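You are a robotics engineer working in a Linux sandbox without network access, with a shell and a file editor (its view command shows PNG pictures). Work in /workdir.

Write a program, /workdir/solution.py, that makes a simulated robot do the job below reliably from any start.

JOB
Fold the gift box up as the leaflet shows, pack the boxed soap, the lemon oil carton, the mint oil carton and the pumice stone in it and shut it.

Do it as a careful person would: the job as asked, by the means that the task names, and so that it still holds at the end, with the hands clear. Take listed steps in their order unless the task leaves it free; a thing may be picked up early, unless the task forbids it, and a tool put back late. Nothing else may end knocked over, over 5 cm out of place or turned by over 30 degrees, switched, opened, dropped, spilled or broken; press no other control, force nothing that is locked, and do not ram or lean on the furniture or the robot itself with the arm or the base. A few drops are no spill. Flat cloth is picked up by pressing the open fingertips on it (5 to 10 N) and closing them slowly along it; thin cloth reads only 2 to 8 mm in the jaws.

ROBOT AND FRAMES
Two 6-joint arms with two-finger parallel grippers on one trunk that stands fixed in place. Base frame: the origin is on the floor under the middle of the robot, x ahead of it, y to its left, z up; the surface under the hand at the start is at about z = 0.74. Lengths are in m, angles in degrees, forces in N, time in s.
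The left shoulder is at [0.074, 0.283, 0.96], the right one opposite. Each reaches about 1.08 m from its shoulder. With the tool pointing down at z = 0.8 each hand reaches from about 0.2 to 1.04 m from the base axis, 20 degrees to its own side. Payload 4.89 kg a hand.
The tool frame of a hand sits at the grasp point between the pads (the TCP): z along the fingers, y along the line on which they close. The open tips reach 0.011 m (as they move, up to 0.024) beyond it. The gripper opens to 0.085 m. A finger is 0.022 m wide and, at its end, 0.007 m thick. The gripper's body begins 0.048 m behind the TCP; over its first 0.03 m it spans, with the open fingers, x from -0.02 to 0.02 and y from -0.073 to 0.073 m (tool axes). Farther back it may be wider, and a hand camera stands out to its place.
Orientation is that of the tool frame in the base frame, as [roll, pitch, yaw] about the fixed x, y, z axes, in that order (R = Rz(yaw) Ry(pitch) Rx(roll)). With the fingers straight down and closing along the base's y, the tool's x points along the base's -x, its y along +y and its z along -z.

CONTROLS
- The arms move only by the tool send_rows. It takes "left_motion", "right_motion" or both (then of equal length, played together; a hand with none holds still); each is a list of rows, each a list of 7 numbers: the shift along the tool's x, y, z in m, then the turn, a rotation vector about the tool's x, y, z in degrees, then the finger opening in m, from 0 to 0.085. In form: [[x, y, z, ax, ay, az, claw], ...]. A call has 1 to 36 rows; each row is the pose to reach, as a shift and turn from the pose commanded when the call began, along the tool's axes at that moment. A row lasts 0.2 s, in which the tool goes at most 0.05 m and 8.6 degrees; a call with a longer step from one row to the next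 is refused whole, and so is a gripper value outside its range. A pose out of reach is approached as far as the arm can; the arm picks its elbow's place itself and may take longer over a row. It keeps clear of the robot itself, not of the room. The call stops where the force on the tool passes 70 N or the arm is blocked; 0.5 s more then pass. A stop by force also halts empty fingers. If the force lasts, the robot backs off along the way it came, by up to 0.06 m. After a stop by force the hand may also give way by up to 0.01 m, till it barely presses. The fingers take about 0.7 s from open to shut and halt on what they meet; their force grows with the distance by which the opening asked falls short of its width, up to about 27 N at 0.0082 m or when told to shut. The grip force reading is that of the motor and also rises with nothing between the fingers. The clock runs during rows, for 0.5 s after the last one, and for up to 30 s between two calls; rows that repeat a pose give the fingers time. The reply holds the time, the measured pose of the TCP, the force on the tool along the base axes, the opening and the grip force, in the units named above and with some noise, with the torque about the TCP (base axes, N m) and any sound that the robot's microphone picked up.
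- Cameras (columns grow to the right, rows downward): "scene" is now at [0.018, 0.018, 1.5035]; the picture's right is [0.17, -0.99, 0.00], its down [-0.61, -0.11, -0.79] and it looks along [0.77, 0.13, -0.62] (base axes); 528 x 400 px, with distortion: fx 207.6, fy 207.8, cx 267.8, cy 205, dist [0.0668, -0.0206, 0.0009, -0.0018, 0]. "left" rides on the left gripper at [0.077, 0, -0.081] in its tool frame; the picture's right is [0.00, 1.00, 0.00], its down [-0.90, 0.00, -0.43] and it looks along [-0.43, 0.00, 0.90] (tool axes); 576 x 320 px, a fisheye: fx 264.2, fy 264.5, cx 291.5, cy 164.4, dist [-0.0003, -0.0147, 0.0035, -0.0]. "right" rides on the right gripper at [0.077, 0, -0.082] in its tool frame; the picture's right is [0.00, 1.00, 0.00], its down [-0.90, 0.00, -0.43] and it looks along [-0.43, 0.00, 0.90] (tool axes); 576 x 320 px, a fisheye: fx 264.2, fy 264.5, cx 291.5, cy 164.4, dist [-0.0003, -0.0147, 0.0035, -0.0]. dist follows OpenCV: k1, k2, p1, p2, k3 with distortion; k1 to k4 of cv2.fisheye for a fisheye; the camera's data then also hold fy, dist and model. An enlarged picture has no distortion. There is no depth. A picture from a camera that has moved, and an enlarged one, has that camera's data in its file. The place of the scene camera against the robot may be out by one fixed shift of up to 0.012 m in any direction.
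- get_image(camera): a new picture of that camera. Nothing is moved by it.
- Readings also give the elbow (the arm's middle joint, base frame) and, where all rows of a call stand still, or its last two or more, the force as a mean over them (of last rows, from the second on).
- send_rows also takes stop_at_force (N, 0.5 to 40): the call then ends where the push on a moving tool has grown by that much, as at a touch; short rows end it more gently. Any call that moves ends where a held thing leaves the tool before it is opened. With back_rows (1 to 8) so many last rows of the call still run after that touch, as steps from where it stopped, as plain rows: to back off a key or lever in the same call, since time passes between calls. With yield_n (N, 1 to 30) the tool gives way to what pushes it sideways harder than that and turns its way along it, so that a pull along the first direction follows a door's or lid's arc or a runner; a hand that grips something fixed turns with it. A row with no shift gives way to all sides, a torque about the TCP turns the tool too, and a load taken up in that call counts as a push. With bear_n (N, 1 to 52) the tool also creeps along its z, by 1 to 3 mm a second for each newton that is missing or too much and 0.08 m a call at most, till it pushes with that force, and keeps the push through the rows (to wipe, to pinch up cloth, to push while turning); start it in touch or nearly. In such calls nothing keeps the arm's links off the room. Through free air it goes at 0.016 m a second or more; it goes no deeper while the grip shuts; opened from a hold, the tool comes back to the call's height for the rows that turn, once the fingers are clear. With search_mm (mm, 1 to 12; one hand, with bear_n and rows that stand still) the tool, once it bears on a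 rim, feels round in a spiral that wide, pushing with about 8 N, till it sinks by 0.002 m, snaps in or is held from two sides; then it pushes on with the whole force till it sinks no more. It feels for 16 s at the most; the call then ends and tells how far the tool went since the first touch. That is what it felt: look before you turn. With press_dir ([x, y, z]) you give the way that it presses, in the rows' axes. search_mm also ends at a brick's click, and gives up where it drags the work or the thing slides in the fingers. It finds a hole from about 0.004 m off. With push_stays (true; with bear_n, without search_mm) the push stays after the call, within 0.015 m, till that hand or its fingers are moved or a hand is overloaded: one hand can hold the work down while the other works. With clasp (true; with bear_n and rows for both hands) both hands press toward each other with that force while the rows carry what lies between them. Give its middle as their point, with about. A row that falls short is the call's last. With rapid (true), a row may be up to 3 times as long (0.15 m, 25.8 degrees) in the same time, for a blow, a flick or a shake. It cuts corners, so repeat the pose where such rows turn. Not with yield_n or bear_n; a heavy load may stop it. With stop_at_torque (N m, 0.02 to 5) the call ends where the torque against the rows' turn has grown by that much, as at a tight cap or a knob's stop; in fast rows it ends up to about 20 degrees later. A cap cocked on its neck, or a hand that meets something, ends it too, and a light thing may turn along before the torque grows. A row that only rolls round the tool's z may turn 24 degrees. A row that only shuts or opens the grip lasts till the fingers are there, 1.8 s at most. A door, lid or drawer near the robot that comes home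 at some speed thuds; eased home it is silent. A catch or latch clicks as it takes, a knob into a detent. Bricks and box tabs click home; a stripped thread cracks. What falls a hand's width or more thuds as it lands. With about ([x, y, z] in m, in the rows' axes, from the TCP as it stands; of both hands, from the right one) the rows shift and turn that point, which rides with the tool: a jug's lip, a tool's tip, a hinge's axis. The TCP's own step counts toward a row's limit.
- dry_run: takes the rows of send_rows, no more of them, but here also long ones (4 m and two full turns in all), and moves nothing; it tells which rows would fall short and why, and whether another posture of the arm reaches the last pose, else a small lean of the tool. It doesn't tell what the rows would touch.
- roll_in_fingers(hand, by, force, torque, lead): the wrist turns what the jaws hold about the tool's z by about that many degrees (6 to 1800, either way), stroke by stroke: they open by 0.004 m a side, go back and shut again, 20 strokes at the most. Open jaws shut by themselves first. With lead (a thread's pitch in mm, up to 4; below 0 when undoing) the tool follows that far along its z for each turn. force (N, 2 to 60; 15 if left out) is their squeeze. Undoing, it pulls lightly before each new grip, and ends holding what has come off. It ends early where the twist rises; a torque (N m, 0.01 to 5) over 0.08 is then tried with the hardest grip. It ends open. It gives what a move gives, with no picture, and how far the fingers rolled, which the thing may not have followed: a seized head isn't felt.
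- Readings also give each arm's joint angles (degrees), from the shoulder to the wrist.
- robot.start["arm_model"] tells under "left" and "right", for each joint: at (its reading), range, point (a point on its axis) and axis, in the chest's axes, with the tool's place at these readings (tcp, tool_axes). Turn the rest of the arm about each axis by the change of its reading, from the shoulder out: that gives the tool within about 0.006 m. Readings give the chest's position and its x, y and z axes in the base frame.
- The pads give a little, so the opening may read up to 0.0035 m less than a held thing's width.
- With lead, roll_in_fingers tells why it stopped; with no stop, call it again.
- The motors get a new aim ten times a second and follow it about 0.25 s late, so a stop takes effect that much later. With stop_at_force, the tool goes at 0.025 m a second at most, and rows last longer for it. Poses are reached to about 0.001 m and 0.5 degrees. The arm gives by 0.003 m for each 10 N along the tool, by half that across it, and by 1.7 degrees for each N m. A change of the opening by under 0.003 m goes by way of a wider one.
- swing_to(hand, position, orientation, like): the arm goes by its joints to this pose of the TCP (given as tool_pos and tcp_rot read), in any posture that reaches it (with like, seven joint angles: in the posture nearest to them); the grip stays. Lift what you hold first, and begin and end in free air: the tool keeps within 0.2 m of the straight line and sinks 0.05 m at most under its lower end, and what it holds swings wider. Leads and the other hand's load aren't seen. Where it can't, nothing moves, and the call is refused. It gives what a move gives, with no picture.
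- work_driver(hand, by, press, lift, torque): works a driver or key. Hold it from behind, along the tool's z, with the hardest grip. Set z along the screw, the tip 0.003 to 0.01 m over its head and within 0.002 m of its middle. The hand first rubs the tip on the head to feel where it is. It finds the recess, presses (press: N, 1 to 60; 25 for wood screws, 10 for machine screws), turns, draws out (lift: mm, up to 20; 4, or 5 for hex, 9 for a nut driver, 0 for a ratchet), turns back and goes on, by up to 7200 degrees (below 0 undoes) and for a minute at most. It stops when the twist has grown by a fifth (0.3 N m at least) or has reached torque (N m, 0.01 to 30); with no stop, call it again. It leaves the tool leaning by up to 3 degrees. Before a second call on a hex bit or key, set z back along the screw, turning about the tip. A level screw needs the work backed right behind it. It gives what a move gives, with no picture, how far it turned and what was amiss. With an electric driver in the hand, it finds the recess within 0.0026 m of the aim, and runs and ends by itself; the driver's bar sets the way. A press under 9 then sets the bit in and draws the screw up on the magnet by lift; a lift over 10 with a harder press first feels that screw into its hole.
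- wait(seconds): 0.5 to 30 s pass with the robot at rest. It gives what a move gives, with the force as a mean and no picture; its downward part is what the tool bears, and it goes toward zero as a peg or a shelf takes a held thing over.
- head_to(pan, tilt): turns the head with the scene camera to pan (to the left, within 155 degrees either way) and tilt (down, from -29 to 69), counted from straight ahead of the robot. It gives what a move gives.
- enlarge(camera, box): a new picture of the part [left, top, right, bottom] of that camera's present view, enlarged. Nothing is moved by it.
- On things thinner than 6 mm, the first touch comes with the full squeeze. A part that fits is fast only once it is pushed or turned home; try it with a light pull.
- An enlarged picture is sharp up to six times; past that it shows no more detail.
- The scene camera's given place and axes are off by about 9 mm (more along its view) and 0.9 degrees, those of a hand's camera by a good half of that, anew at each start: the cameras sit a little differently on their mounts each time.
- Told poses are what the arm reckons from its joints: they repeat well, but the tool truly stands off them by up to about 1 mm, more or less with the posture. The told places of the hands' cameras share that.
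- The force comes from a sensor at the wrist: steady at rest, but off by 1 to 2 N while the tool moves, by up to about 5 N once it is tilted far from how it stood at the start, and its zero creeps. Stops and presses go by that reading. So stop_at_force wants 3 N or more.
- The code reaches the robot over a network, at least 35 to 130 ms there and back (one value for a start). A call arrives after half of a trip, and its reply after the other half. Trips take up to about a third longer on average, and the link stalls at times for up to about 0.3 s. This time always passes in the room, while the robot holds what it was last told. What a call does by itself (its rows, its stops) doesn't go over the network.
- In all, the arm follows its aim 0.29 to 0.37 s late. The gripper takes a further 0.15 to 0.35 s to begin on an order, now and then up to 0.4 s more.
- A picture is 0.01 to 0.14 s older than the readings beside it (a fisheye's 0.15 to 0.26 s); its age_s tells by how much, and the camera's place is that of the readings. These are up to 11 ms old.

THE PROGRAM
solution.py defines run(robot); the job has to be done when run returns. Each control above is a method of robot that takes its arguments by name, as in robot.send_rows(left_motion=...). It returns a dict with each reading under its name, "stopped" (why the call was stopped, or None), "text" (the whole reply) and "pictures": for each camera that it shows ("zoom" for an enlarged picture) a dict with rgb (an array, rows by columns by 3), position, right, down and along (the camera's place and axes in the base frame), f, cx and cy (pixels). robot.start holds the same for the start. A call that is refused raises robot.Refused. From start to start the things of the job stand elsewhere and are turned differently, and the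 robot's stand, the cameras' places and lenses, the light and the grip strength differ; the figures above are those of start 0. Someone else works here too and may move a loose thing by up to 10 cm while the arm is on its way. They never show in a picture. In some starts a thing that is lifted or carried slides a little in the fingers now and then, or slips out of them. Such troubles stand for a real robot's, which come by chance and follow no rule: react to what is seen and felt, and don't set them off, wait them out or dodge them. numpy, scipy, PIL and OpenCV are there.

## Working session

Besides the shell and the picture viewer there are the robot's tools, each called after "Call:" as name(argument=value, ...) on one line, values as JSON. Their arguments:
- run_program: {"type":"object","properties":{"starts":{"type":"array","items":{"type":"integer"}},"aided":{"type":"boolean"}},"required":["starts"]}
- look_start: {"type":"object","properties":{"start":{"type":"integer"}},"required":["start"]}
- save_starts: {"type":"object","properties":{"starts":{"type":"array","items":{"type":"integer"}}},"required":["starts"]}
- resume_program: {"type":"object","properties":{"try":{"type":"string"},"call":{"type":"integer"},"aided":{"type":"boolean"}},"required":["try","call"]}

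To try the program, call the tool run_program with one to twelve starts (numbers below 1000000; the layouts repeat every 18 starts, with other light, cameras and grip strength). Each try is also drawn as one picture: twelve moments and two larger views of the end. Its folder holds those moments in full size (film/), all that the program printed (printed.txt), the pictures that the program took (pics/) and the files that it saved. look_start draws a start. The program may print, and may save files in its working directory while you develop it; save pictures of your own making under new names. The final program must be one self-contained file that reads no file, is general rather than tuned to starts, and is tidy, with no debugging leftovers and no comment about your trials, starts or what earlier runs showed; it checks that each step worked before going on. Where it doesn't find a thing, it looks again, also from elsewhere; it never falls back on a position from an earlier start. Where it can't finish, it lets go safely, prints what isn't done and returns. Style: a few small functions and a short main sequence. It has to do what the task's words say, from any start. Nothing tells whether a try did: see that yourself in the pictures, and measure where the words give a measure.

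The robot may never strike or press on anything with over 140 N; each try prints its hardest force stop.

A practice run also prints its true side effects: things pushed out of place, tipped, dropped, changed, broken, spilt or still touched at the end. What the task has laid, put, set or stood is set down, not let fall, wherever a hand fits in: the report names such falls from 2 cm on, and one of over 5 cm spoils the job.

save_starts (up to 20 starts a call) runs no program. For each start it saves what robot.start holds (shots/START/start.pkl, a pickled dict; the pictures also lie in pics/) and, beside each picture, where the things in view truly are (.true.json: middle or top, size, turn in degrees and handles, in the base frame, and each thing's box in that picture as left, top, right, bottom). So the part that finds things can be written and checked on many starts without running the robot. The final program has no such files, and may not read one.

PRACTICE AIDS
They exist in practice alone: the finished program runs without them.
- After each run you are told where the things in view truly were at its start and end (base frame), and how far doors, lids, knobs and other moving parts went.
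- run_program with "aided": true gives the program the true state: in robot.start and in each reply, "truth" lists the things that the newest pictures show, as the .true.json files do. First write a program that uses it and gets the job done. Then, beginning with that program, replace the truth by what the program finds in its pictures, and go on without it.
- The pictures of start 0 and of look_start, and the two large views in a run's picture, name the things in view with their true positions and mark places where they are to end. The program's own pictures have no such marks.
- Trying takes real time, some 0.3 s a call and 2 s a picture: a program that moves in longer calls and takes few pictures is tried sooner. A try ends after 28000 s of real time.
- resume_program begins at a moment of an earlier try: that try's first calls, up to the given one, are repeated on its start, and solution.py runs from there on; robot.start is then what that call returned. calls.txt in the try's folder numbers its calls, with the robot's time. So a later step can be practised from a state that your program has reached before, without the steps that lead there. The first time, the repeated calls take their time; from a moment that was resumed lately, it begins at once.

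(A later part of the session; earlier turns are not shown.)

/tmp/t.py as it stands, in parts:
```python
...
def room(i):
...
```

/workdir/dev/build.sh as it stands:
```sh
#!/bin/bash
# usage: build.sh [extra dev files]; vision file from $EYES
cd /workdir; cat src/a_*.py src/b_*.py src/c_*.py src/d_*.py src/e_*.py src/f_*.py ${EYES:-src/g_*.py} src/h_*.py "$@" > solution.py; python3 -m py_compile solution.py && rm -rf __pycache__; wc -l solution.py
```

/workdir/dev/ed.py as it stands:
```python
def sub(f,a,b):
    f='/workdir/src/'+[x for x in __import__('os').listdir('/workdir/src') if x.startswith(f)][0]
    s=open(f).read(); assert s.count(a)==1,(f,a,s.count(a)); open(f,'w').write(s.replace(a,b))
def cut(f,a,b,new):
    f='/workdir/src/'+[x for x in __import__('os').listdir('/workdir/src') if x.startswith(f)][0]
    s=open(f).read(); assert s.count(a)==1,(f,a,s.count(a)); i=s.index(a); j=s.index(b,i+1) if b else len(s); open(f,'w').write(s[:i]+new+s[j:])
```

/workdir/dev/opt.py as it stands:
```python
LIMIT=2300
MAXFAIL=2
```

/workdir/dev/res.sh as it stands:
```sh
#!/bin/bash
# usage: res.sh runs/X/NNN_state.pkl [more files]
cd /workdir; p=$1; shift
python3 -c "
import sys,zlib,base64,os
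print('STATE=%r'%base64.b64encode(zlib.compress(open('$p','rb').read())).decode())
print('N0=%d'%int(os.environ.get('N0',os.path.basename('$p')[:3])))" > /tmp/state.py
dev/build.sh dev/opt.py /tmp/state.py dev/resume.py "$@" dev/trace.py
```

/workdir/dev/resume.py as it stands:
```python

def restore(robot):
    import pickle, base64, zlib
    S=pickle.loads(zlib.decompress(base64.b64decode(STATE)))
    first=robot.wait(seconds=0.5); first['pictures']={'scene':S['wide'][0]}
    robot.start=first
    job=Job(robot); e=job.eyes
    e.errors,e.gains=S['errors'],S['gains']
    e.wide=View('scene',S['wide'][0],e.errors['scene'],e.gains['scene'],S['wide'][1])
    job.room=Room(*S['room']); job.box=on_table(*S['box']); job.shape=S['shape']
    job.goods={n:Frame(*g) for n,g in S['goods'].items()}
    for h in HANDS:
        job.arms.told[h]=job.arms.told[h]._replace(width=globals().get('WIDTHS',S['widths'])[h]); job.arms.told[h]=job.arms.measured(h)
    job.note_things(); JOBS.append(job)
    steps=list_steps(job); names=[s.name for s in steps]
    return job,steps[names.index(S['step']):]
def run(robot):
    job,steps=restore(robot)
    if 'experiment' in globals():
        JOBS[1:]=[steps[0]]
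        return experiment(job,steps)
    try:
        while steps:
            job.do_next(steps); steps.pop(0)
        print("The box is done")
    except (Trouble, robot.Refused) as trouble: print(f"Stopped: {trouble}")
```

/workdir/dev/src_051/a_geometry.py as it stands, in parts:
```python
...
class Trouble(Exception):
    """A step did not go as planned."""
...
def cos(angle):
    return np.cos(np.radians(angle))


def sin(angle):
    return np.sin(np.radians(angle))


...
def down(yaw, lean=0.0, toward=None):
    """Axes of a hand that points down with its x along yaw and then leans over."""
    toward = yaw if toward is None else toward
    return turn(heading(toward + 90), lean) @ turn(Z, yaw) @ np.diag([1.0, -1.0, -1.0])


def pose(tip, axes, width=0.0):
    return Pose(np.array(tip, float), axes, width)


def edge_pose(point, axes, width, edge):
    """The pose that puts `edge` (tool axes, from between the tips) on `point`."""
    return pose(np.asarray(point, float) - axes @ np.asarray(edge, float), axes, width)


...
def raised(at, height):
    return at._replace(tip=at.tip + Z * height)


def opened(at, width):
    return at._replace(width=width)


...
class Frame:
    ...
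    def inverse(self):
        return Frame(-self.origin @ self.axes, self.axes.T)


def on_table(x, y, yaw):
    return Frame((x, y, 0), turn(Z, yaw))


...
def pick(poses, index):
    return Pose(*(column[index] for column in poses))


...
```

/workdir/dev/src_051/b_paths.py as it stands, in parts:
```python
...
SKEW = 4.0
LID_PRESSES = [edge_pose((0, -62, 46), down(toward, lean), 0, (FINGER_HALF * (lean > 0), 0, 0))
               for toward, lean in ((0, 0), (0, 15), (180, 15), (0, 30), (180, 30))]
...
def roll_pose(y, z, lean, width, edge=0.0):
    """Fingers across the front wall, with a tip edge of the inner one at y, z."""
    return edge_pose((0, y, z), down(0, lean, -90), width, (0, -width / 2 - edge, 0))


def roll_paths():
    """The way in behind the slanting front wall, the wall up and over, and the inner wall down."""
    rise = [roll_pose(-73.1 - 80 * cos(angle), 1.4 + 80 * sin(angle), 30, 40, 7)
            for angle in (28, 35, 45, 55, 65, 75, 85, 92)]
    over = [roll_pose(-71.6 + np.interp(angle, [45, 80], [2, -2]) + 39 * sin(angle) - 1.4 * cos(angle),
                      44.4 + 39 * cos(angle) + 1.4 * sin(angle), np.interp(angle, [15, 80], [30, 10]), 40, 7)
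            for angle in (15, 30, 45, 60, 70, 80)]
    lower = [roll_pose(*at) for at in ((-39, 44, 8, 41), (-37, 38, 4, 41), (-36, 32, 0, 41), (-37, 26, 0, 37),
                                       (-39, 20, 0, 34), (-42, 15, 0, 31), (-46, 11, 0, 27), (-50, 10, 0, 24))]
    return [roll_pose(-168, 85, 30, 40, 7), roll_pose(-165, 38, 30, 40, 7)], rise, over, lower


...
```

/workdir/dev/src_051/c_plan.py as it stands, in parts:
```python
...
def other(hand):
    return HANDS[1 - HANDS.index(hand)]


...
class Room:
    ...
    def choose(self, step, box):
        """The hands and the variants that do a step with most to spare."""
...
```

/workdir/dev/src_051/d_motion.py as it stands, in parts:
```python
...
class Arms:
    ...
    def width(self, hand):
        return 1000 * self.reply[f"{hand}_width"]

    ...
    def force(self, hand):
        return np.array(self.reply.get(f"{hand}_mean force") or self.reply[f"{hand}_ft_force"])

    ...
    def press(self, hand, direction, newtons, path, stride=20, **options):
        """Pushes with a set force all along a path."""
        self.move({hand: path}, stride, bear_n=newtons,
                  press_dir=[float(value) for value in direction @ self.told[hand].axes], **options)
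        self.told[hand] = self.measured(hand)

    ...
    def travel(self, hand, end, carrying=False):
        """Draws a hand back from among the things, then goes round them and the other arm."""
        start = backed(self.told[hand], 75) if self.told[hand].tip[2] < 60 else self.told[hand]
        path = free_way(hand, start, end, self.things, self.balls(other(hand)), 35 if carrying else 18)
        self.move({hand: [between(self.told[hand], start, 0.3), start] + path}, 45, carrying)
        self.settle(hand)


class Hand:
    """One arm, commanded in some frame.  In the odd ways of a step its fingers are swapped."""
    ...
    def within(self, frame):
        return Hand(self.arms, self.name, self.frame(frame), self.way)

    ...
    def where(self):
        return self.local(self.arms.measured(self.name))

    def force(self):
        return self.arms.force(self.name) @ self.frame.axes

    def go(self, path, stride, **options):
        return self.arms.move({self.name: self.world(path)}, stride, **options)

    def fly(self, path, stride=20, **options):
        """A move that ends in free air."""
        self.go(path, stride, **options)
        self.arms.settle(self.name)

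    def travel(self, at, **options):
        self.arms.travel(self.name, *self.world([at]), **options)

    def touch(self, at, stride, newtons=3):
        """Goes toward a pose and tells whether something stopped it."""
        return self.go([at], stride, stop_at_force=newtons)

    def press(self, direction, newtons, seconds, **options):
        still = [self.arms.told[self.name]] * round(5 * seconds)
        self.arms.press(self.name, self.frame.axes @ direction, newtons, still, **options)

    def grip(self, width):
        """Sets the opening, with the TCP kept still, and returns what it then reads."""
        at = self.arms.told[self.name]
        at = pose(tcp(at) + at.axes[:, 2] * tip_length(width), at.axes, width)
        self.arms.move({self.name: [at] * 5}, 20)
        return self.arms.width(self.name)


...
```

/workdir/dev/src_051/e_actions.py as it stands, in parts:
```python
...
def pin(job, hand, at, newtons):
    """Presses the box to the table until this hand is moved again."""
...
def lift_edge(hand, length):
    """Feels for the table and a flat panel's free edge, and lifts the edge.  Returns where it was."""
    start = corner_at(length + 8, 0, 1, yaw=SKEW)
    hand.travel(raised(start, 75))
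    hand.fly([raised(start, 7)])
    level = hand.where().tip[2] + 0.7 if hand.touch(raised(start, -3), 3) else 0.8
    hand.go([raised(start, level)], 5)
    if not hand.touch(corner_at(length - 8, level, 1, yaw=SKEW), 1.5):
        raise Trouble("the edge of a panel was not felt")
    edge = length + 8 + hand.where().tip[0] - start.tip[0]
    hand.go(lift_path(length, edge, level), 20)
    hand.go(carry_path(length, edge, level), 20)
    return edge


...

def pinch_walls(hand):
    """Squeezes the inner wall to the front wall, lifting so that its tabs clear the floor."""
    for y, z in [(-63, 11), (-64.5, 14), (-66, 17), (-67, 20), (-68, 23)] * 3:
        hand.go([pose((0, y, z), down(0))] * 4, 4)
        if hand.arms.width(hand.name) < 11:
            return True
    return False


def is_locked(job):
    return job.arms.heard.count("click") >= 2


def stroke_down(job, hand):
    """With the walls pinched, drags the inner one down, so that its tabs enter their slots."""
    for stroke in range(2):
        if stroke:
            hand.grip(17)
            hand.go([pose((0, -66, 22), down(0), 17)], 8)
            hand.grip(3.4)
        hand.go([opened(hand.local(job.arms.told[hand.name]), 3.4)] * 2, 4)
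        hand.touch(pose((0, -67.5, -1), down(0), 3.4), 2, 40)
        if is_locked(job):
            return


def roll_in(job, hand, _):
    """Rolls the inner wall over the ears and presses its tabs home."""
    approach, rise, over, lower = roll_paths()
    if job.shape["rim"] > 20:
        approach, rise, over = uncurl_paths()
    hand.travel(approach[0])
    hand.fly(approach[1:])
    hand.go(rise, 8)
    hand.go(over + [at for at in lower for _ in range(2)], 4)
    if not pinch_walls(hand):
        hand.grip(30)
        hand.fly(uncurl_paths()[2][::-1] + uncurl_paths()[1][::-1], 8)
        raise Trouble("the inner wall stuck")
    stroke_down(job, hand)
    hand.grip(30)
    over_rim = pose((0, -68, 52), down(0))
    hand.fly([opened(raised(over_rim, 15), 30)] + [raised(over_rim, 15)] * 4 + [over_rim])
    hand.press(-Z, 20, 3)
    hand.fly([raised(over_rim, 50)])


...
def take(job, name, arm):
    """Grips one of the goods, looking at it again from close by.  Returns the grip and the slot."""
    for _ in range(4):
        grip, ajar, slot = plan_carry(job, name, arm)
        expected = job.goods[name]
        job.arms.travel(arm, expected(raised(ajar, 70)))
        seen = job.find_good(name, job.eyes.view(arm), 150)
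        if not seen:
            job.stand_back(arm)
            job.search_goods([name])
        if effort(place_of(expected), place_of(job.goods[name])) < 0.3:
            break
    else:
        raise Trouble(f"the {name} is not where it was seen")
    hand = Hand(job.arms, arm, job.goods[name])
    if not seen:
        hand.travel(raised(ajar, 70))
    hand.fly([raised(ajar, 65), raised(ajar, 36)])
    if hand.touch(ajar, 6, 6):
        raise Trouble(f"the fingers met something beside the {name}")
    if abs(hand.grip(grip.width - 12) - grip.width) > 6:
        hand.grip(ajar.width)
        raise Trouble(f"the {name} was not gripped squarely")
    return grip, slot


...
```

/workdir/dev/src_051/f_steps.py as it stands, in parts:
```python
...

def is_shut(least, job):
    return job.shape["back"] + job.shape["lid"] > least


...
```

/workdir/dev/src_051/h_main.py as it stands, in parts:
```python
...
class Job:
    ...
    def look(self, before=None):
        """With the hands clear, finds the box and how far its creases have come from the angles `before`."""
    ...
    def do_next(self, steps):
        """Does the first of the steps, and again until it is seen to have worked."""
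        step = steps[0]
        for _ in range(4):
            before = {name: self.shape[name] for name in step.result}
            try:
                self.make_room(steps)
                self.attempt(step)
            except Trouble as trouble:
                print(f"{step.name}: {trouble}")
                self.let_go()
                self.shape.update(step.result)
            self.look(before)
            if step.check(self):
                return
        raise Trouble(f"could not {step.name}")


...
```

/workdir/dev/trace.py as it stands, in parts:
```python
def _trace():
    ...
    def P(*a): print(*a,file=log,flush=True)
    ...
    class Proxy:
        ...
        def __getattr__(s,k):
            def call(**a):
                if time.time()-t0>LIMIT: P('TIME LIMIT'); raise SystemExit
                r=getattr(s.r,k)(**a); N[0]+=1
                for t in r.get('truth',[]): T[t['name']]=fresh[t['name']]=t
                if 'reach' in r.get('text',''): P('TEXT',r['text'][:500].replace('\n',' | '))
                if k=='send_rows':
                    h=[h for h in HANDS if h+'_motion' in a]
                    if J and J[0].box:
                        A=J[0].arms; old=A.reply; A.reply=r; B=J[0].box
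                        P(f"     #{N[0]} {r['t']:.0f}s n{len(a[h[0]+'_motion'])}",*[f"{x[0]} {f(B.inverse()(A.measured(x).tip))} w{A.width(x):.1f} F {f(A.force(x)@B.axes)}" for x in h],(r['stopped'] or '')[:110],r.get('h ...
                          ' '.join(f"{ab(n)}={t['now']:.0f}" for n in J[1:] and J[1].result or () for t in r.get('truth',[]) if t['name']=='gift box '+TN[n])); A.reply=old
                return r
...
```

```bash
cd /workdir && cat > dev/lg.sh <<'E'
#!/bin/bash
# usage: lg.sh 051_start22 'pattern' [lines] [nth]
awk -v pat="$2" -v nth=${4:-1} '/^==/ && $0 ~ pat {k++} k>=nth' /workdir/runs/$1/log.txt | sed 's/stopped in row/ROW/; s/; the commanded pose is now the measured one//; s/the held thing left the tool/LEFT/; s/(\(left\|right\) hand)//; s/the push on the tool.*as was asked.*\(  \)/TOUCH /; s/^     //' | cut -c1-170 | head -${3:-20}
E
chmod +x dev/lg.sh; dev/lg.sh 051_start22 'left side' 17; echo; dev/lg.sh 051_start22 'left wing' 17; echo; dev/lg.sh 051_start21 'left side' 17; echo; dev/lg.sh 051_start27 'the front' 16
```

```text
== #11 real 50 cpu 6 fold the left side 30 right 0 -8.4 -4.9 to 30 lean 28
#12 35s n14 l 27.4 15.7 90.8 w0.0 F -0.3 0.6 0.4   ls=0
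  confirmed err -0.3 2.4 -0.4
#14 39s n10 l -8.2 -4.9 13.6 w0.0 F 0.0 0.7 0.8   ls=0
#15 41s n5 l -8.5 -4.9 7.1 w0.0 F -4.1 2.4 15.6   ls=0
#16 46s n17 r -154.5 -1.2 87.9 w40.8 F 0.4 -0.0 -0.5   ls=0
#17 48s n4 r -156.1 -0.9 6.2 w40.8 F 0.1 -0.6 0.8   ls=0
#18 50s n4 r -156.7 -0.5 0.3 w40.8 F 0.1 -0.3 1.0 ROW 4 : the force on the tool changed by as much as was asked; the commanded pose now l  ls=0
#19 50s n1 r -155.1 -0.7 0.2 w40.8 F -0.3 0.2 0.2   ls=0
#20 52s n11 r -154.5 -0.4 0.4 w40.8 F -0.1 -0.5 0.4 ROW 3 : the force on the tool changed by as much as was asked; the commanded pose now l  ls=0
#21 54s n10 r -148.4 -0.3 6.4 w40.8 F -0.5 -0.2 -0.8   ls=0
#22 57s n11 r -125.1 -0.4 25.0 w40.8 F -1.0 0.1 0.1   ls=1
#23 60s n12 r -81.5 -0.8 18.4 w40.8 F -0.8 0.1 -0.6   ls=1
#24 66s n25 r -67.8 -0.6 7.5 w41.5 F -4.5 0.0 6.9   ls=1
#25 69s n10 r -128.9 0.0 71.8 w40.8 F -0.8 0.2 -0.4   ls=1
#26 73s n18 r -152.0 -277.1 258.8 w85.3 F -1.1 0.4 0.4   ls=1
#27 77s n15 l -85.7 304.5 248.7 w85.3 F -0.2 -0.2 -0.1   

== #184 real 1159 cpu 84 fold the left wing 17 left 0 0.0 163.2 to -90 lean 42
#185 532s n16 r -0.3 104.3 80.6 w0.0 F -1.9 -1.2 0.0   lw=0
  confirmed err 0.4 2.9 -0.6
#187 536s n10 r 0.3 163.2 15.2 w0.0 F -2.2 -0.2 0.4   lw=0
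#188 538s n5 r 0.6 163.4 9.8 w0.0 F -4.7 -3.7 13.0   lw=0
#189 542s n16 l -143.3 190.3 86.5 w40.8 F 0.1 1.0 0.0   lw=0
#190 543s n4 l -142.9 190.6 7.3 w40.8 F -0.2 0.9 0.2   lw=0
#191 545s n4 l -143.3 189.9 -3.4 w40.8 F 0.7 1.1 -0.3   lw=0
#192 546s n1 l -142.9 190.4 0.7 w40.8 F 0.3 1.0 -0.5   lw=0
#193 548s n11 l -135.0 190.1 0.8 w40.8 F -0.0 0.7 -0.1 ROW 8 : the force on the tool changed by as much as was asked; the commanded pose now li  lw=-0
#194 551s n10 l -131.9 191.7 5.4 w40.8 F -9.5 2.3 0.4   lw=-1
#195 554s n11 l -109.1 190.6 17.2 w40.8 F 0.6 -0.7 0.1   lw=15
#196 557s n11 l -78.0 191.5 14.5 w40.8 F -0.1 -0.4 -0.1   lw=15
#197 563s n25 l -70.5 191.2 6.8 w41.3 F -3.8 -0.4 5.0   lw=15
#198 565s n9 l -119.2 190.9 69.8 w40.8 F 0.4 -0.4 -1.0   lw=15
#199 569s n15 l -211.0 236.4 258.5 w85.3 F -0.2 0.4 0.5   lw=15
#200 573s n17 r 146.8 -278.4 246.8 w85.3 F 0.1 -0.3 0.6   lw=15

== #11 real 48 cpu 6 fold the left side 30 right 0 -8.4 -4.9 to 30 lean 28
#12 33s n14 l 27.9 15.7 91.1 w0.0 F -0.3 0.8 1.8   ls=0
  confirmed err 3.2 -0.9 -0.6
#14 37s n10 l -7.4 -4.3 13.9 w0.0 F 0.4 1.3 1.5   ls=0
#15 39s n5 l -7.6 -4.2 7.5 w0.0 F -3.3 2.5 14.4   ls=0
#16 42s n16 r -156.1 0.3 87.6 w40.8 F 0.2 -0.4 0.2   ls=0
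#17 44s n4 r -154.9 -0.9 7.8 w40.8 F 0.7 -0.7 0.9   ls=0
#18 46s n4 r -155.7 -1.0 0.2 w40.8 F 0.5 -0.7 0.2 ROW 4 : the force on the tool changed by as much as was asked; the commanded pose now l  ls=0
#19 48s n1 r -154.6 -0.2 -0.3 w40.8 F -0.3 0.0 1.0   ls=0
#20 49s n11 r -151.4 0.5 -0.2 w40.8 F 1.2 -0.4 1.4 ROW 4 : the force on the tool changed by as much as was asked; the commanded pose now l  ls=0
#21 52s n10 r -147.7 0.3 5.3 w40.8 F -5.2 -1.4 1.4   ls=0
#22 54s n11 r -122.5 -0.6 24.1 w40.8 F 0.4 0.1 0.3   ls=0
#23 58s n12 r -78.6 -0.3 17.1 w40.8 F 0.3 0.6 0.5   ls=0
#24 63s n25 r -66.6 -0.2 6.6 w41.3 F -3.5 -0.4 8.2   ls=0
#25 66s n10 r -128.2 -0.8 72.7 w40.8 F 1.0 -0.4 -0.8   ls=0
#26 70s n17 r -167.8 -268.1 257.6 w85.2 F 1.4 0.5 0.2   ls=0
#27 74s n15 l -67.6 308.6 248.5 w85.2 F -0.3 0.0 0.3   

== #195 real 966 cpu 54 fold the front 30 right 0 8.4 27.1 to 150 lean 28
#196 496s n34 l -27.4 47.9 91.5 w0.0 F -1.1 -0.4 0.2   fro=0
  confirmed err 0.8 1.5 -0.6
#198 500s n10 l 8.1 26.4 13.9 w0.0 F -1.3 1.0 -0.1   fro=0
#199 501s n5 l 8.5 26.6 6.8 w0.0 F -5.0 -0.1 13.2   fro=0
#200 504s n9 r 0.2 -185.3 85.6 w40.8 F 0.0 -1.0 0.5   fro=0
#201 505s n4 r 0.5 -185.9 7.4 w40.8 F -0.3 -0.7 1.3   fro=0
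#202 507s n4 r 0.6 -184.6 0.0 w40.8 F 1.1 -0.6 0.4 ROW 4 : the force on the tool changed by as much as was asked; the commanded pose now l  fro=0
#203 509s n1 r 1.4 -183.8 -0.2 w40.8 F 0.1 -0.8 0.4   fro=0
#204 510s n11 r 0.8 -183.4 0.1 w40.8 F 0.3 -1.0 -0.1 ROW 3 : the force on the tool changed by as much as was asked; the commanded pose now l  fro=0
#205 512s n10 r -0.1 -178.6 5.3 w40.8 F -0.1 -0.4 -0.2   fro=0
#206 516s n11 r 0.0 -148.7 41.0 w40.8 F -0.5 -0.9 0.9   fro=0
#207 518s n7 r -0.2 -86.7 75.8 w40.8 F 0.0 -1.1 0.7   fro=0
#208 520s n8 r 0.6 -128.1 105.3 w40.8 F 0.6 -0.9 0.8   fro=0
#209 523s n10 r -61.0 -309.5 259.2 w85.3 F 0.6 -0.4 1.2   fro=0
#210 530s n35 l -233.0 210.2 247.5 w85.3 F -0.1 0.2 -0.2   fro=0
```

```bash
cd /workdir && dev/lg.sh 051_start18 'shut the' 40 | tail -32; for s in 20 23 24 25 26 27 29 30; do grep -A40 '== .*shut the' runs/051_start$s/log.txt | grep 'look #' | sed -E 's/.*(bac=[^ ]+ lid=[^ ]+ fla=[^ ]+).*/\1/' | tr '\n' '|'; echo; done
```

```text
#309 809s n13 l 0.1 303.8 122.4 w71.6 F -0.4 0.8 1.6   lid=-0 fla=50
  confirmed err -0.9 1.2 0.3
#311 811s n5 r 0.5 -83.0 31.8 w0.0 F 1.1 -2.0 0.2   lid=-0 fla=50
#312 812s n3 l -0.0 299.8 69.9 w71.6 F 0.0 1.1 1.5   lid=-0 fla=50
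#313 820s n36 l 0.3 71.3 79.6 w71.9 F 0.7 2.2 2.8   bac=91 lid=19
#314 823s n8 l 0.2 43.8 56.9 w71.9 F 0.5 2.3 2.0   bac=91 lid=59 fla=50
#315 825s n7 r 0.1 -119.9 124.5 w0.0 F -0.0 -1.0 -0.8   bac=91 lid=59 fla=50
#316 826s n4 l 0.5 36.9 56.4 w71.9 F -0.1 1.8 1.7   bac=91 lid=60 fla=50
#317 828s n2 r 0.3 -91.8 125.9 w0.0 F 0.4 -1.3 -0.1   bac=91 lid=60 fla=50
#318 833s n21 r -0.2 -69.6 83.3 w0.0 F 0.8 -4.9 0.9   bac=84 lid=67 fla=95
#319 834s n5 l 0.5 39.0 55.7 w68.8 F -0.6 0.8 -0.4 r -0.5 -71.6 78.2 w0.0 F 0.5 -3.1 1.3 ROW 4 : LEFT  bac=84 lid=70 fla=92
#320 835s n2 l 1.0 37.0 54.4 w69.1 F 1.7 3.7 1.4 r -0.0 -71.6 73.9 w0.0 F -1.3 -4.5 0.3   bac=85 lid=71 fla=96
#321 838s n5 l 0.3 36.9 51.2 w78.4 F 0.1 1.3 -0.1 r -0.1 -72.7 64.1 w0.0 F 0.2 -2.4 0.7   bac=85 lid=77 fla=80
#322 839s n5 l 0.5 38.9 49.7 w60.8 F -0.7 2.9 0.3 r -0.2 -76.3 54.7 w0.0 F 0.3 -4.0 0.3 ROW 5 : LEFT  bac=90 lid=75 fla=95
#323 841s n1 l 0.4 37.8 48.5 w62.3 F 0.7 4.9 1.9 r -0.2 -75.5 53.4 w0.0 F 0.3 -5.5 0.4   bac=89 lid=77 fla=96
#324 843s n3 l 0.4 36.4 47.4 w62.3 F -1.8 5.4 4.0 r -0.3 -76.8 46.6 w0.0 F 1.4 -5.5 0.0   bac=90 lid=78 fla=98
#325 844s n1 l 0.4 36.1 46.6 w62.0 F -2.4 5.0 5.1   bac=90 lid=80 fla=98
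#326 846s n2 r 0.4 -105.6 70.3 w0.0 F 0.3 -0.4 -0.7 ROW 2 : LEFT  bac=86 lid=87 fla=90
#327 846s n1 r -0.4 -107.5 70.3 w0.0 F 0.6 -0.4 -0.4   bac=86 lid=87 fla=90
#328 848s n3 l 0.5 35.3 42.2 w61.7 F -0.7 0.5 4.5   bac=87 lid=91 fla=88
#330 854s n9 l 0.2 71.9 117.5 w71.6 F -0.8 0.0 -0.4   bac=87 lid=92 fla=88
#331 858s n16 l -205.4 243.1 265.5 w85.3 F 0.4 -0.2 -0.1   lid=92 fla=88
#332 862s n11 r -21.3 -315.6 256.8 w84.9 F 0.6 -0.7 0.2   bac=87 fla=88
  look #335 at 647.2 205.8 0.3 err -0.8 1.8 -0.7 fit 0.99 fro=88/89 rim=86/85 inn=93/94 bac=86/87 lid=91/92 fla=86/88 ls=91/89 lfe=84/90 lbe=84/89 lw=85/87 rs=88/89 rfe=8
== #335 real 1736 cpu 81 press the lid home 9 left 0 
#336 869s n28 l 0.2 -61.8 119.5 w0.0 F -0.2 0.3 0.1   lid=92 fla=88
#337 872s n12 l 0.3 -62.1 47.8 w0.0 F -0.2 -0.4 1.4   lid=92 fla=87
#338 877s n20 l 0.6 -61.0 41.0 w0.0 F -2.2 2.1 7.7   lid=95 fla=84
#339 879s n7 l -0.7 -61.9 101.2 w0.0 F -0.1 0.2 -0.7   lid=95 fla=84
#340 886s n28 l -198.7 244.6 257.6 w85.3 F 0.2 -0.8 -0.2   bac=87 fla=84
  look #343 at 647.3 205.7 0.4 err -0.7 1.7 -0.6 fit 0.99 fro=88/89 rim=86/86 inn=93/94 bac=87/87 lid=92/95 fla=86/84 ls=91/90 lfe=84/90 lbe=84/89 lw=85/88 rs=88/nan rfe=
!! The box is folded, packed and shut.
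bac=88/87 lid=90/91 fla=86/88|bac=88/87 lid=91/93 fla=86/86|
bac=86/87 lid=92/92 fla=86/88|bac=86/87 lid=92/94 fla=86/85|
bac=87/87 lid=91/91 fla=86/88|bac=87/87 lid=92/94 fla=86/86|
bac=86/87 lid=91/91 fla=86/88|bac=88/87 lid=91/93 fla=86/86|
bac=87/88 lid=90/90 fla=86/89|bac=87/88 lid=92/93 fla=86/87|
bac=86/87 lid=90/90 fla=86/88|bac=86/87 lid=92/92 fla=86/87|
bac=87/87 lid=91/92 fla=86/88|bac=87/87 lid=92/94 fla=86/86|
bac=86/87 lid=91/91 fla=86/88|bac=87/87 lid=92/94 fla=86/85|
```

```bash
cd /workdir && grep -m3 "as was asked" runs/051_start22/calls.txt | cut -c1-400; ls runs/051_start22 | grep -v pkl | head; grep -rhm1 -o "the commanded pose now l[^\"]\{0,150\}" runs/04*/printed.txt runs/03*/printed.txt runs/02*/printed.txt runs/01*/printed.txt 2>/dev/null | sort | uniq -c | sort -rn | head -3; python3 - <<'E'
import glob,re,numpy as np
R=[]
for f in glob.glob('/workdir/runs/05[01]_start*/log.txt'):
    L=open(f).read().split('\n')
    for i,l in enumerate(L):
        if ' n11 ' in l and ' n1 ' in L[i-1] and ' n4 ' in L[i-2] and 'w40' in l+'w41':
            z=lambda s: float(s.split()[6]); m=re.search(r'row (\d+)',l)
            R.append((z(L[i-2]),z(L[i-1]),z(l),int(m.group(1)) if m else 99,'asked' in L[i-2]))
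R=np.array(R); R=R[R[:,4]>0]; print(len(R)); print('rise after n1',np.percentile(R[:,1]-R[:,0],[0,5,25,50,75,95,100])); print('rise at edge',np.percentile(R[:,2]-R[:,0],[0,5,25,50,75,95,100])); print('touch z',np.percentile(R[:,0],[0,5,50,95,100])); print(np.unique(R[:,3],return_counts=True))
E
```

```text
calls.txt
film
film.png
log.txt
pics
printed.txt
solution.py
69
rise after n1 [-0.5  -0.02  0.4   0.5   0.6   0.9   1.1 ]
rise at edge [-0.4  0.1  0.5  0.7  0.9  1.2  1.7]
touch z [-1.1 -0.7 -0.2  0.4  0.7]
(array([ 3.,  4.,  7.,  8.,  9., 10.]), array([ 3,  1, 13, 25, 24,  3]))
```

```bash
cd /workdir && python3 - <<'E'
exec(open('/workdir/dev/ed.py').read())
sub('e',"hand.where().tip[2] + 0.7 if hand.touch(raised(start, -3), 3) else 0.8","1.0 + (hand.where().tip[2] if hand.touch(raised(start, -3), 3) else 0)")
cut('e','def pinch_walls(hand):','def roll_in','''def pinch_walls(hand):
    """Squeezes the inner wall to the front wall, lifting so that its tabs clear the floor."""
    for y, z in [(-63, 11), (-64.5, 14), (-66, 17), (-67, 20), (-68, 23)] * 3:
        hand.go([pose((0, y, z), down(0))] * 4, 4)
        if hand.arms.width(hand.name) < 11:
            hand.go([pose((0, -68, 7), down(0))] * 4, 4)
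            return True
    return False


''')
sub('e','    stroke_down(job, hand)\n','')
sub('f','def is_shut(','''def is_locked(job):
    return job.arms.heard.count("click") >= 2


def is_shut(''')
cut('b','def roll_paths():','    lower = [','''def roll_paths():
    """The way in behind the slanting front wall, the wall up and over, and the inner wall down.

    The push that takes the inner wall over is close to the rim, so that the rim's crease yields first.
    """
    rise = [roll_pose(-73.1 - radius * cos(angle), 1.4 + radius * sin(angle), 30, 40, 7)
            for angle, radius in ((28, 80), (45, 80), (55, 79), (65, 76), (75, 72), (85, 67), (92, 63))]
    over = [roll_pose(-70.5 + 20 * sin(angle) - 1.4 * cos(angle), 44.4 + 20 * cos(angle) + 1.4 * sin(angle),
                      np.interp(angle, [15, 80], [30, 8]), 40, 7) for angle in (15, 30, 45, 60, 75, 90, 100)]
    over += [roll_pose(-52, 45, 8, 41)]
''')
sub('b','edge_pose((0, -62, 46)','edge_pose((0, -65, 46)')
sub('h','''        for _ in range(4):
            before = {name: self.shape[name] for name in step.result}
''','''        for attempt in itertools.count():
            if step.check(self):
                return
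            if attempt == 4:
                raise Trouble(f"could not {step.name}")
            before = {name: self.shape[name] for name in step.result}
''')
sub('h','''            self.look(before)
            if step.check(self):
                return
        raise Trouble(f"could not {step.name}")
''','''            self.look(before)
''')
E
sed -i 's/MAXFAIL=2/MAXFAIL=5/; s/LIMIT=2300/LIMIT=2600/' dev/opt.py
cat > dev/x_roll.py <<'E'
WIDTHS={'left':85,'right':85}
def experiment(job,steps):
    step=steps[0]; choice=job.room.choose(step,job.box)
    hand=Hand(job.arms,choice.hand,job.box,choice.lead); helper=Hand(job.arms,other(choice.hand),job.box)
    pin(job,helper,pick(step.helpers,(choice.helper,0)),22)
    hand=hand.within(on_table(0,DY,0))
    approach,rise,over,lower=roll_paths()
    hand.travel(approach[0]); hand.fly(approach[1:]); hand.go(rise,8)
    for at in over: hand.go([at],4)
    for i in range(0,8,2): hand.go([at for at in lower[i:i+2] for _ in range(2)],4)
    pinch_walls(hand); hand.grip(30)
    over_rim = pose((0, -68, 52), down(0))
    hand.fly([opened(raised(over_rim, 15), 30)] + [raised(over_rim, 15)] * 4 + [over_rim]); hand.press(-Z, 20, 3)
DY=0
E
grep '== .*roll' runs/051_start31/log.txt | head -1; f=$(ls runs/051_start31/14*_state.pkl | head -1); echo $f; dev/res.sh $f dev/x_roll.py; sed -n '138,143p' runs/051_start31/calls.txt | cut -c1-100
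```

```text
== #141 real 746 cpu 26 roll the inner wall in 24 right 0 4.1 24.9 to 120 lean 42
runs/051_start31/141_state.pkl
1829 solution.py
138 395.8 s send_rows
139 395.9 s get_image
140 396.0 s get_image
141 396.1 s enlarge
142 401.0 s send_rows
143 401.0 s enlarge
```

Call:
resume_program(try="051_start31", call=141, aided=true)

```text
start 31: the program ran to its end; ended at 474 s after 39 calls; force stops 0; side effects: bath box is still touched; bath box roll is still touched; bath box inner is still touched; picture: runs/052_start31/film.png
truly, at the start (base frame, m): gift box middle [0.739, 0.205, 0.741], turned -79.0 degrees; boxed soap middle [0.951, -0.003, 0.762], turned -88.0 degrees; gift box inside top [0.74, 0.205, 0.743], turned -79.0 degrees; lemon oil carton middle [0.837, 0.001, 0.764], turned -8.0 degrees; mint oil carton middle [0.833, -0.094, 0.764], turned 3.0 degrees; pumice stone middle [0.948, -0.113, 0.76], turned -12.0 degrees; gift box left side middle [0.717, 0.316, 0.741], turned to 0.0 degrees (shut 90.0, open 0.0); gift box left front ear middle [0.624, 0.298, 0.741], turned to -0.0 degrees (shut 90.0, open 0.0); gift box left back ear middle [0.808, 0.333, 0.741], turned to 0.0 degrees (shut 90.0, open 0.0); gift box front wall middle [0.647, 0.187, 0.741], turned to -0.0 degrees (shut 90.0, open 0.0); gift box wall top middle [0.623, 0.183, 0.741], turned to -0.0 degrees (shut 90.0, open 0.0); gift box back wall middle [0.83, 0.222, 0.741], turned to -0.0 degrees (shut 90.0, open 0.0); gift box inner wall middle [0.599, 0.178, 0.741], turned to -0.0 degrees (shut 90.0, open 0.0); gift box left lid wing middle [0.9, 0.341, 0.741], turned to 0.0 degrees (shut 90.0, open 0.0); gift box lid middle [0.917, 0.239,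 0.741], turned to -0.0 degrees (shut 90.0, open 0.0); gift box right side middle [0.76, 0.094, 0.741], turned to 0.0 degrees (shut 90.0, open 0.0)
truly, at the end (base frame, m): gift box middle [0.677, 0.203, 0.741], turned -74.0 degrees; boxed soap middle [0.951, -0.003, 0.762], turned -88.0 degrees; gift box inside top [0.679, 0.203, 0.743], turned -74.0 degrees; lemon oil carton middle [0.837, 0.001, 0.764], turned -8.0 degrees; mint oil carton middle [0.833, -0.094, 0.764], turned 3.0 degrees; pumice stone middle [0.948, -0.113, 0.76], turned -12.0 degrees; gift box wall top middle [0.61, 0.184, 0.785], turned to 90.2 degrees (shut 90.0, open 0.0); gift box inner wall middle [0.634, 0.19, 0.784], turned to 3.4 degrees (shut 90.0, open 0.0); gift box front wall middle [0.608, 0.183, 0.763], turned to 87.7 degrees (shut 90.0, open 0.0); gift box back wall middle [0.767, 0.227, 0.741], turned to 0.2 degrees (shut 90.0, open 0.0); gift box left back ear middle [0.728, 0.287, 0.763], turned to 82.9 degrees (shut 90.0, open 0.0); gift box right back ear middle [0.763, 0.156, 0.763], turned to 84.6 degrees (shut 90.0, open 0.0); gift box left front ear middle [0.596, 0.247, 0.763], turned to 94.7 degrees (shut 90.0, open 0.0); gift box right front ear middle [0.631, 0.122, 0.763], turned to 94.7 degrees (shut 90.0, open 0.0); gift box left side middle [0.653, 0.291, 0.763], turned to 88.9 degrees (shut 90.0, open 0.0); gift box right side middle [0.702, 0.114, 0.763], turned to 88.9 degrees (shut 90.0, open 0.0)
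truly, parts that move: gift box left side turns from 90 (shut) to 0 (open) degrees: 0 at the start, 0 to 145.4 on the way, 88.9 at the end; gift box left front ear turns from 90 (shut) to 0 (open) degrees: -0 at the start, -25.7 to 146.3 on the way, 94.7 at the end; gift box left back ear turns from 90 (shut) to 0 (open) degrees: 0 at the start, -25.7 to 143.8 on the way, 82.9 at the end; gift box front wall turns from 90 (shut) to 0 (open) degrees: -0 at the start, -0 to 105.5 on the way, 87.7 at the end; gift box wall top turns from 90 (shut) to 0 (open) degrees: -0 at the start, -0 to 90.2 on the way, 90.2 at the end; gift box back wall turns from 90 (shut) to 0 (open) degrees: -0 at the start, -0.2 to 0.2 on the way, 0.2 at the end; gift box inner wall turns from 90 (shut) to 0 (open) degrees: -0 at the start, -0.1 to 13.7 on the way, 3.4 at the end; gift box left lid wing turns from 90 (shut) to 0 (open) degrees: 0 at the start, 0 to 0 on the way, 0 at the end
last: None real 764
```

```bash
cd /workdir; sed 's/stopped in row/ROW/; s/; the commanded pose is now the measured one//; s/the held thing left the tool/LEFT/; s/^     //' runs/052_start31/log.txt | cut -c1-150
```

```text
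#143 403s n17 l -25.3 74.2 81.2 w0.0 F 0.4 1.3 -0.3   fro=41 ls=83 rs=82
  confirmed err 2.8 0.1 -0.5
#145 407s n10 l 4.2 25.0 16.2 w0.0 F -0.5 1.7 -0.3   fro=41 rim=1 ls=83 rs=82
#146 408s n5 l 4.4 25.4 9.5 w0.0 F -0.1 -1.1 15.5   fro=41 rim=1 ls=83 rs=82
#147 412s n14 r -0.2 -198.0 82.7 w40.7 F -0.3 -1.3 -0.8   fro=41 rim=1 inn=1 ls=83 rs=82
#148 413s n3 r -0.2 -187.6 24.6 w40.7 F -1.0 -0.9 -0.2   fro=41 rim=1 inn=1 ls=83 rs=82
#149 417s n16 r -0.5 -95.2 51.5 w40.7 F -1.7 -3.4 0.2   fro=91 rim=4 inn=3 ls=82 rs=82
#150 418s n2 r -0.3 -91.0 51.4 w40.5 F -3.2 -4.9 1.1   fro=91 rim=8 inn=6 ls=82 rs=81
#151 420s n2 r -0.3 -86.7 52.9 w40.7 F -1.7 -4.5 2.5   fro=92 rim=12 inn=8 ls=82 rs=81
#152 421s n2 r -0.1 -83.8 53.9 w41.6 F -0.5 -4.3 6.0   fro=93 rim=15 inn=11 ls=82 rs=81
#153 422s n2 r 0.1 -80.1 52.1 w42.4 F -2.1 -3.5 4.2   fro=93 rim=14 inn=10 ls=82 rs=81
#154 423s n2 r -0.1 -78.4 49.7 w43.3 F 0.5 -3.8 3.2   fro=93 rim=14 inn=9 ls=82 rs=81
#155 425s n2 r -0.4 -76.8 45.4 w44.0 F -0.2 -4.1 6.0   fro=93 rim=17 inn=12 ls=82 rs=81
#156 426s n1 r -0.5 -76.9 43.3 w44.4 F 0.0 -3.3 7.7   fro=93 rim=18 inn=12 ls=82 rs=81
#157 427s n2 r -0.3 -73.9 43.1 w43.3 F -1.8 -6.8 0.4   fro=95 rim=20 inn=10 ls=79 rs=80
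#158 430s n8 r -0.3 -57.8 39.2 w44.4 F -0.5 -4.7 2.7   fro=104 rim=23 inn=11 ls=69 rs=70
#159 432s n6 r -0.2 -53.9 30.3 w42.4 F -0.0 -0.5 5.6   fro=106 rim=34 inn=12 ls=66 rs=67
#160 434s n6 r -0.2 -54.9 29.1 w39.6 F 1.3 0.4 22.7   fro=101 rim=41 inn=13 ls=66 rs=66
#161 436s n5 r -0.2 -61.1 21.3 w41.2 F 1.7 -2.9 19.3   fro=89 rim=61 inn=14 ls=74 rs=74
#162 438s n4 r -0.0 -61.5 20.7 w41.2 F -0.0 -2.0 17.4   fro=89 rim=62 inn=14 ls=74 rs=74
#163 439s n4 r -0.3 -62.3 20.5 w40.7 F 0.1 1.4 10.0   fro=87 rim=63 inn=14 ls=74 rs=74
#164 441s n4 r -0.2 -63.6 20.5 w40.7 F 0.3 2.5 5.6   fro=85 rim=65 inn=14 ls=75 rs=74
#165 442s n4 r 0.1 -66.1 21.3 w40.5 F -0.9 2.1 0.5   fro=82 rim=67 inn=13 ls=75 rs=74
#166 444s n4 r -0.3 -67.5 23.5 w39.2 F 0.9 1.7 0.3   fro=81 rim=67 inn=11 ls=75 rs=74
#167 446s n7 r -0.2 -61.6 21.8 w40.5 F 3.3 -2.5 19.1   fro=88 rim=64 inn=9 ls=77 rs=76
#168 448s n4 r -0.4 -62.6 21.5 w40.5 F 2.0 0.5 13.7   fro=87 rim=66 inn=9 ls=77 rs=76
#169 449s n4 r -0.6 -64.5 21.4 w40.5 F 0.7 1.8 7.4   fro=84 rim=68 inn=10 ls=77 rs=76
#170 451s n4 r -0.4 -65.8 21.3 w40.5 F -0.5 2.2 1.3   fro=82 rim=69 inn=10 ls=77 rs=77
#171 452s n4 r -0.3 -67.7 23.5 w39.2 F -0.8 1.4 -0.0   fro=81 rim=70 inn=9 ls=77 rs=77
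#172 455s n7 r -0.5 -61.5 21.7 w40.5 F 3.0 -2.6 18.8   fro=88 rim=65 inn=8 ls=78 rs=78
#173 456s n4 r -0.5 -62.9 21.7 w40.5 F 1.4 0.1 13.0   fro=87 rim=67 inn=8 ls=78 rs=78
#174 458s n4 r -0.5 -64.4 21.4 w40.5 F 0.5 1.2 7.5   fro=85 rim=68 inn=9 ls=78 rs=78
#175 459s n4 r -0.3 -66.3 21.4 w40.0 F -0.9 2.3 1.0   fro=82 rim=70 inn=10 ls=79 rs=78
#176 461s n4 r -0.2 -67.5 23.3 w39.2 F -0.7 0.9 -0.3   fro=81 rim=70 inn=9 ls=79 rs=78
#177 467s n5 r -0.3 -67.4 23.5 w39.2 F 0.2 0.6 0.1   fro=81 rim=70 inn=9 ls=79 rs=78
#178 468s n8 r -0.2 -67.1 44.8 w33.6 F -0.3 -0.4 5.2 ROW 3 (right hand): LEFT  fro=90 rim=52 inn=6 ls=80 rs=80
#179 470s n6 r -0.3 -68.2 52.8 w0.0 F 0.7 -1.0 8.9   fro=88 rim=55 inn=3 ls=80 rs=80
#180 474s n15 r -0.5 -66.4 45.1 w0.0 F 1.0 0.1 16.9   fro=88 rim=90 inn=3 ls=89 rs=89
```

```bash
cd /workdir && ls runs/052_start31/film | head -20; python3 - <<'E'
from PIL import Image
import glob
fs=sorted(glob.glob('/workdir/runs/052_start31/film/*'))
print([Image.open(f).size for f in fs[:2]])
E
```

```text
00_0s.png
01_27s.png
02_45s.png
03_70s.png
04_105s.png
05_143s.png
06_174s.png
07_224s.png
08_268s.png
09_337s.png
10_397s.png
11_474s.png
[(640, 400), (640, 400)]
```

View /workdir/runs/052_start31/film.png

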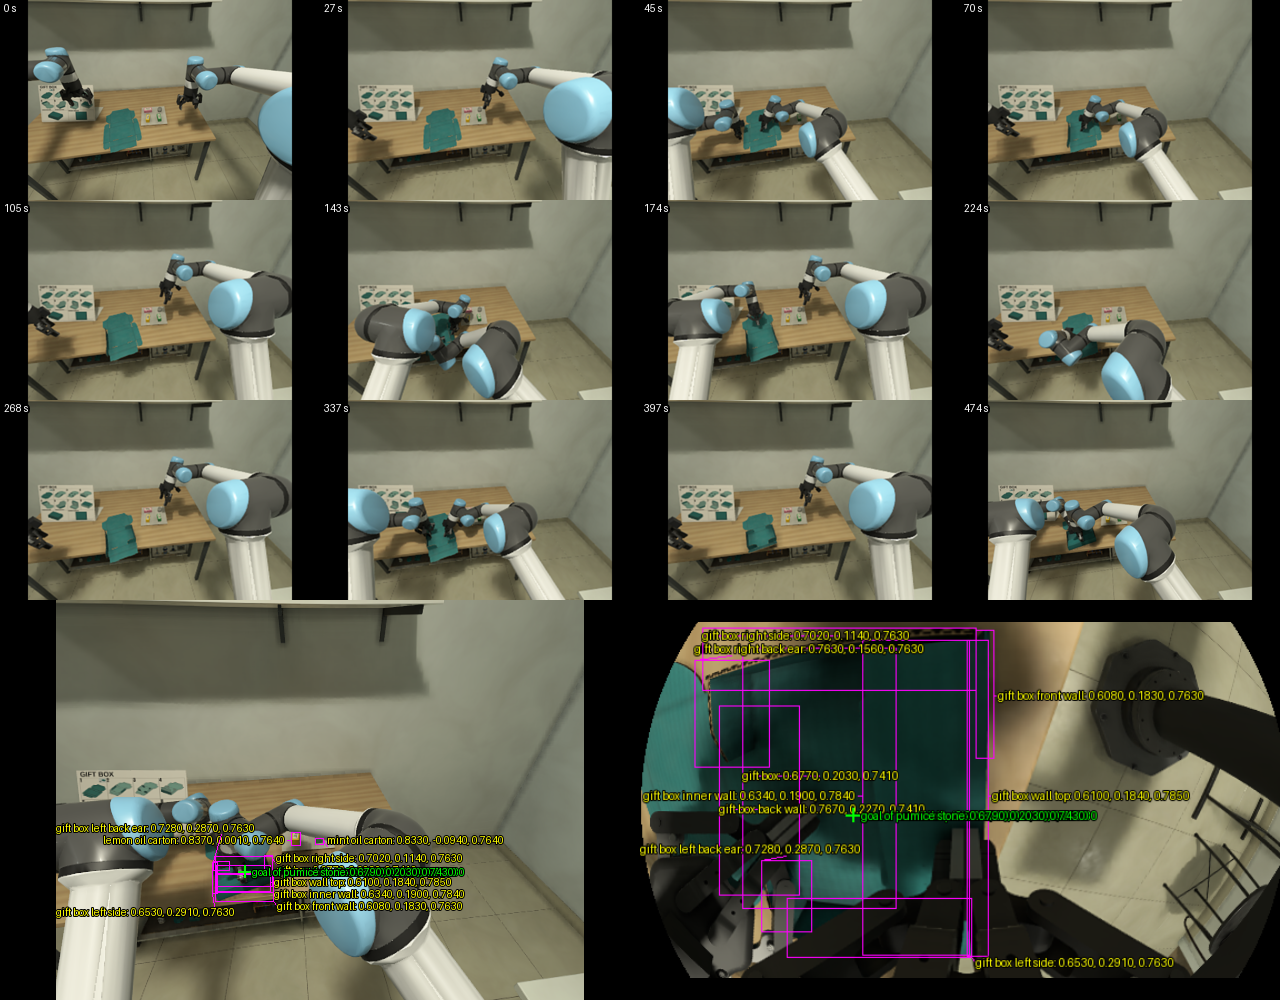

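```bash
cd /workdir && python3 - <<'E'
s=open('/workdir/dev/trace.py').read()
s=s.replace("""if t['name']=='gift box '+TN[n])); A.reply=old""","""if t['name']=='gift box '+TN[n]),*['box '+f(B.inverse()(np.array(t['centre'])*1000-Z*741)) for t in r.get('truth',[]) if t['name']=='gift box' and G.get('BOXLOG')]); A.reply=old""")
open('/workdir/dev/trace.py','w').write(s)
s=open('/workdir/dev/x_roll.py').read()
s=s.replace("    for at in over: hand.go([at],4)\n","    for at in over: hand.go([at],4); P('       pin',helper.force().round(1),helper.where().tip.round(1))\n    return\n")+"BOXLOG=1\n"
open('/workdir/dev/x_roll.py','w').write(s)
E
dev/res.sh runs/051_start31/141_state.pkl dev/x_roll.py; cat > dev/rl.sh <<'E'
#!/bin/bash
d=$(ls -d /workdir/runs/* | tail -1); sed 's/stopped in row/ROW/; s/; the commanded pose is now the measured one//; s/the held thing left the tool/LEFT/; s/(\(left\|right\) hand)//; s/the force on the tool changed by as much as was asked; the commanded pose now l[a-z ]*/TOUCH /; s/^     //' $d/log.txt | cut -c1-${2:-150} | tail -n +${1:-1}
E
chmod +x dev/rl.sh
```

```text
1831 solution.py
```

Call:
resume_program(try="051_start31", call=141, aided=true)

```text
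start 31: the program ran to its end; ended at 427 s after 16 calls; force stops 0; side effects: bath box is still touched; bath box inner is still touched; picture: runs/053_start31/film.png
truly, at the start (base frame, m): gift box middle [0.739, 0.205, 0.741], turned -79.0 degrees; boxed soap middle [0.951, -0.003, 0.762], turned -88.0 degrees; gift box inside top [0.74, 0.205, 0.743], turned -79.0 degrees; lemon oil carton middle [0.837, 0.001, 0.764], turned -8.0 degrees; mint oil carton middle [0.833, -0.094, 0.764], turned 3.0 degrees; pumice stone middle [0.948, -0.113, 0.76], turned -12.0 degrees; gift box left side middle [0.717, 0.316, 0.741], turned to 0.0 degrees (shut 90.0, open 0.0); gift box left front ear middle [0.624, 0.298, 0.741], turned to -0.0 degrees (shut 90.0, open 0.0); gift box left back ear middle [0.808, 0.333, 0.741], turned to 0.0 degrees (shut 90.0, open 0.0); gift box front wall middle [0.647, 0.187, 0.741], turned to -0.0 degrees (shut 90.0, open 0.0); gift box wall top middle [0.623, 0.183, 0.741], turned to -0.0 degrees (shut 90.0, open 0.0); gift box back wall middle [0.83, 0.222, 0.741], turned to -0.0 degrees (shut 90.0, open 0.0); gift box inner wall middle [0.599, 0.178, 0.741], turned to -0.0 degrees (shut 90.0, open 0.0); gift box left lid wing middle [0.9, 0.341, 0.741], turned to 0.0 degrees (shut 90.0, open 0.0); gift box lid middle [0.917, 0.239, 0.741], turned to -0.0 degrees (shut 90.0, open 0.0); gift box right side middle [0.76, 0.094, 0.741], turned to 0.0 degrees (shut 90.0, open 0.0)
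truly, at the end (base frame, m): gift box middle [0.677, 0.202, 0.741], turned -74.0 degrees; boxed soap middle [0.951, -0.003, 0.762], turned -88.0 degrees; gift box inside top [0.679, 0.203, 0.743], turned -74.0 degrees; lemon oil carton middle [0.837, 0.001, 0.764], turned -8.0 degrees; mint oil carton middle [0.833, -0.094, 0.764], turned 3.0 degrees; pumice stone middle [0.948, -0.113, 0.76], turned -12.0 degrees; gift box wall top middle [0.613, 0.184, 0.788], turned to 25.7 degrees (shut 90.0, open 0.0); gift box inner wall middle [0.626, 0.188, 0.807], turned to 7.4 degrees (shut 90.0, open 0.0); gift box front wall middle [0.61, 0.183, 0.763], turned to 93.6 degrees (shut 90.0, open 0.0); gift box back wall middle [0.767, 0.227, 0.741], turned to 0.2 degrees (shut 90.0, open 0.0); gift box left back ear middle [0.727, 0.29, 0.766], turned to 83.0 degrees (shut 90.0, open 0.0); gift box right back ear middle [0.764, 0.153, 0.766], turned to 84.6 degrees (shut 90.0, open 0.0); gift box left front ear middle [0.605, 0.256, 0.766], turned to 118.5 degrees (shut 90.0, open 0.0); gift box right front ear middle [0.642, 0.119, 0.767], turned to 115.1 degrees (shut 90.0, open 0.0); gift box left side middle [0.652, 0.294, 0.763], turned to 81.0 degrees (shut 90.0, open 0.0); gift box right side middle [0.703, 0.111, 0.763], turned to 80.7 degrees (shut 90.0, open 0.0)
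truly, parts that move: gift box left side turns from 90 (shut) to 0 (open) degrees: 0 at the start, 0 to 83 on the way, 81 at the end; gift box left front ear turns from 90 (shut) to 0 (open) degrees: -0 at the start, -0 to 118.5 on the way, 118.5 at the end; gift box left back ear turns from 90 (shut) to 0 (open) degrees: 0 at the start, 0 to 83 on the way, 83 at the end; gift box front wall turns from 90 (shut) to 0 (open) degrees: -0 at the start, -0 to 93.6 on the way, 93.6 at the end; gift box wall top turns from 90 (shut) to 0 (open) degrees: -0 at the start, -0 to 30.2 on the way, 25.7 at the end; gift box back wall turns from 90 (shut) to 0 (open) degrees: -0 at the start, -0 to 0.2 on the way, 0.2 at the end; gift box inner wall turns from 90 (shut) to 0 (open) degrees: -0 at the start, -0 to 11.6 on the way, 7.4 at the end; gift box left lid wing turns from 90 (shut) to 0 (open) degrees: 0 at the start, 0 to 0 on the way, 0 at the end
last: None real 59
```

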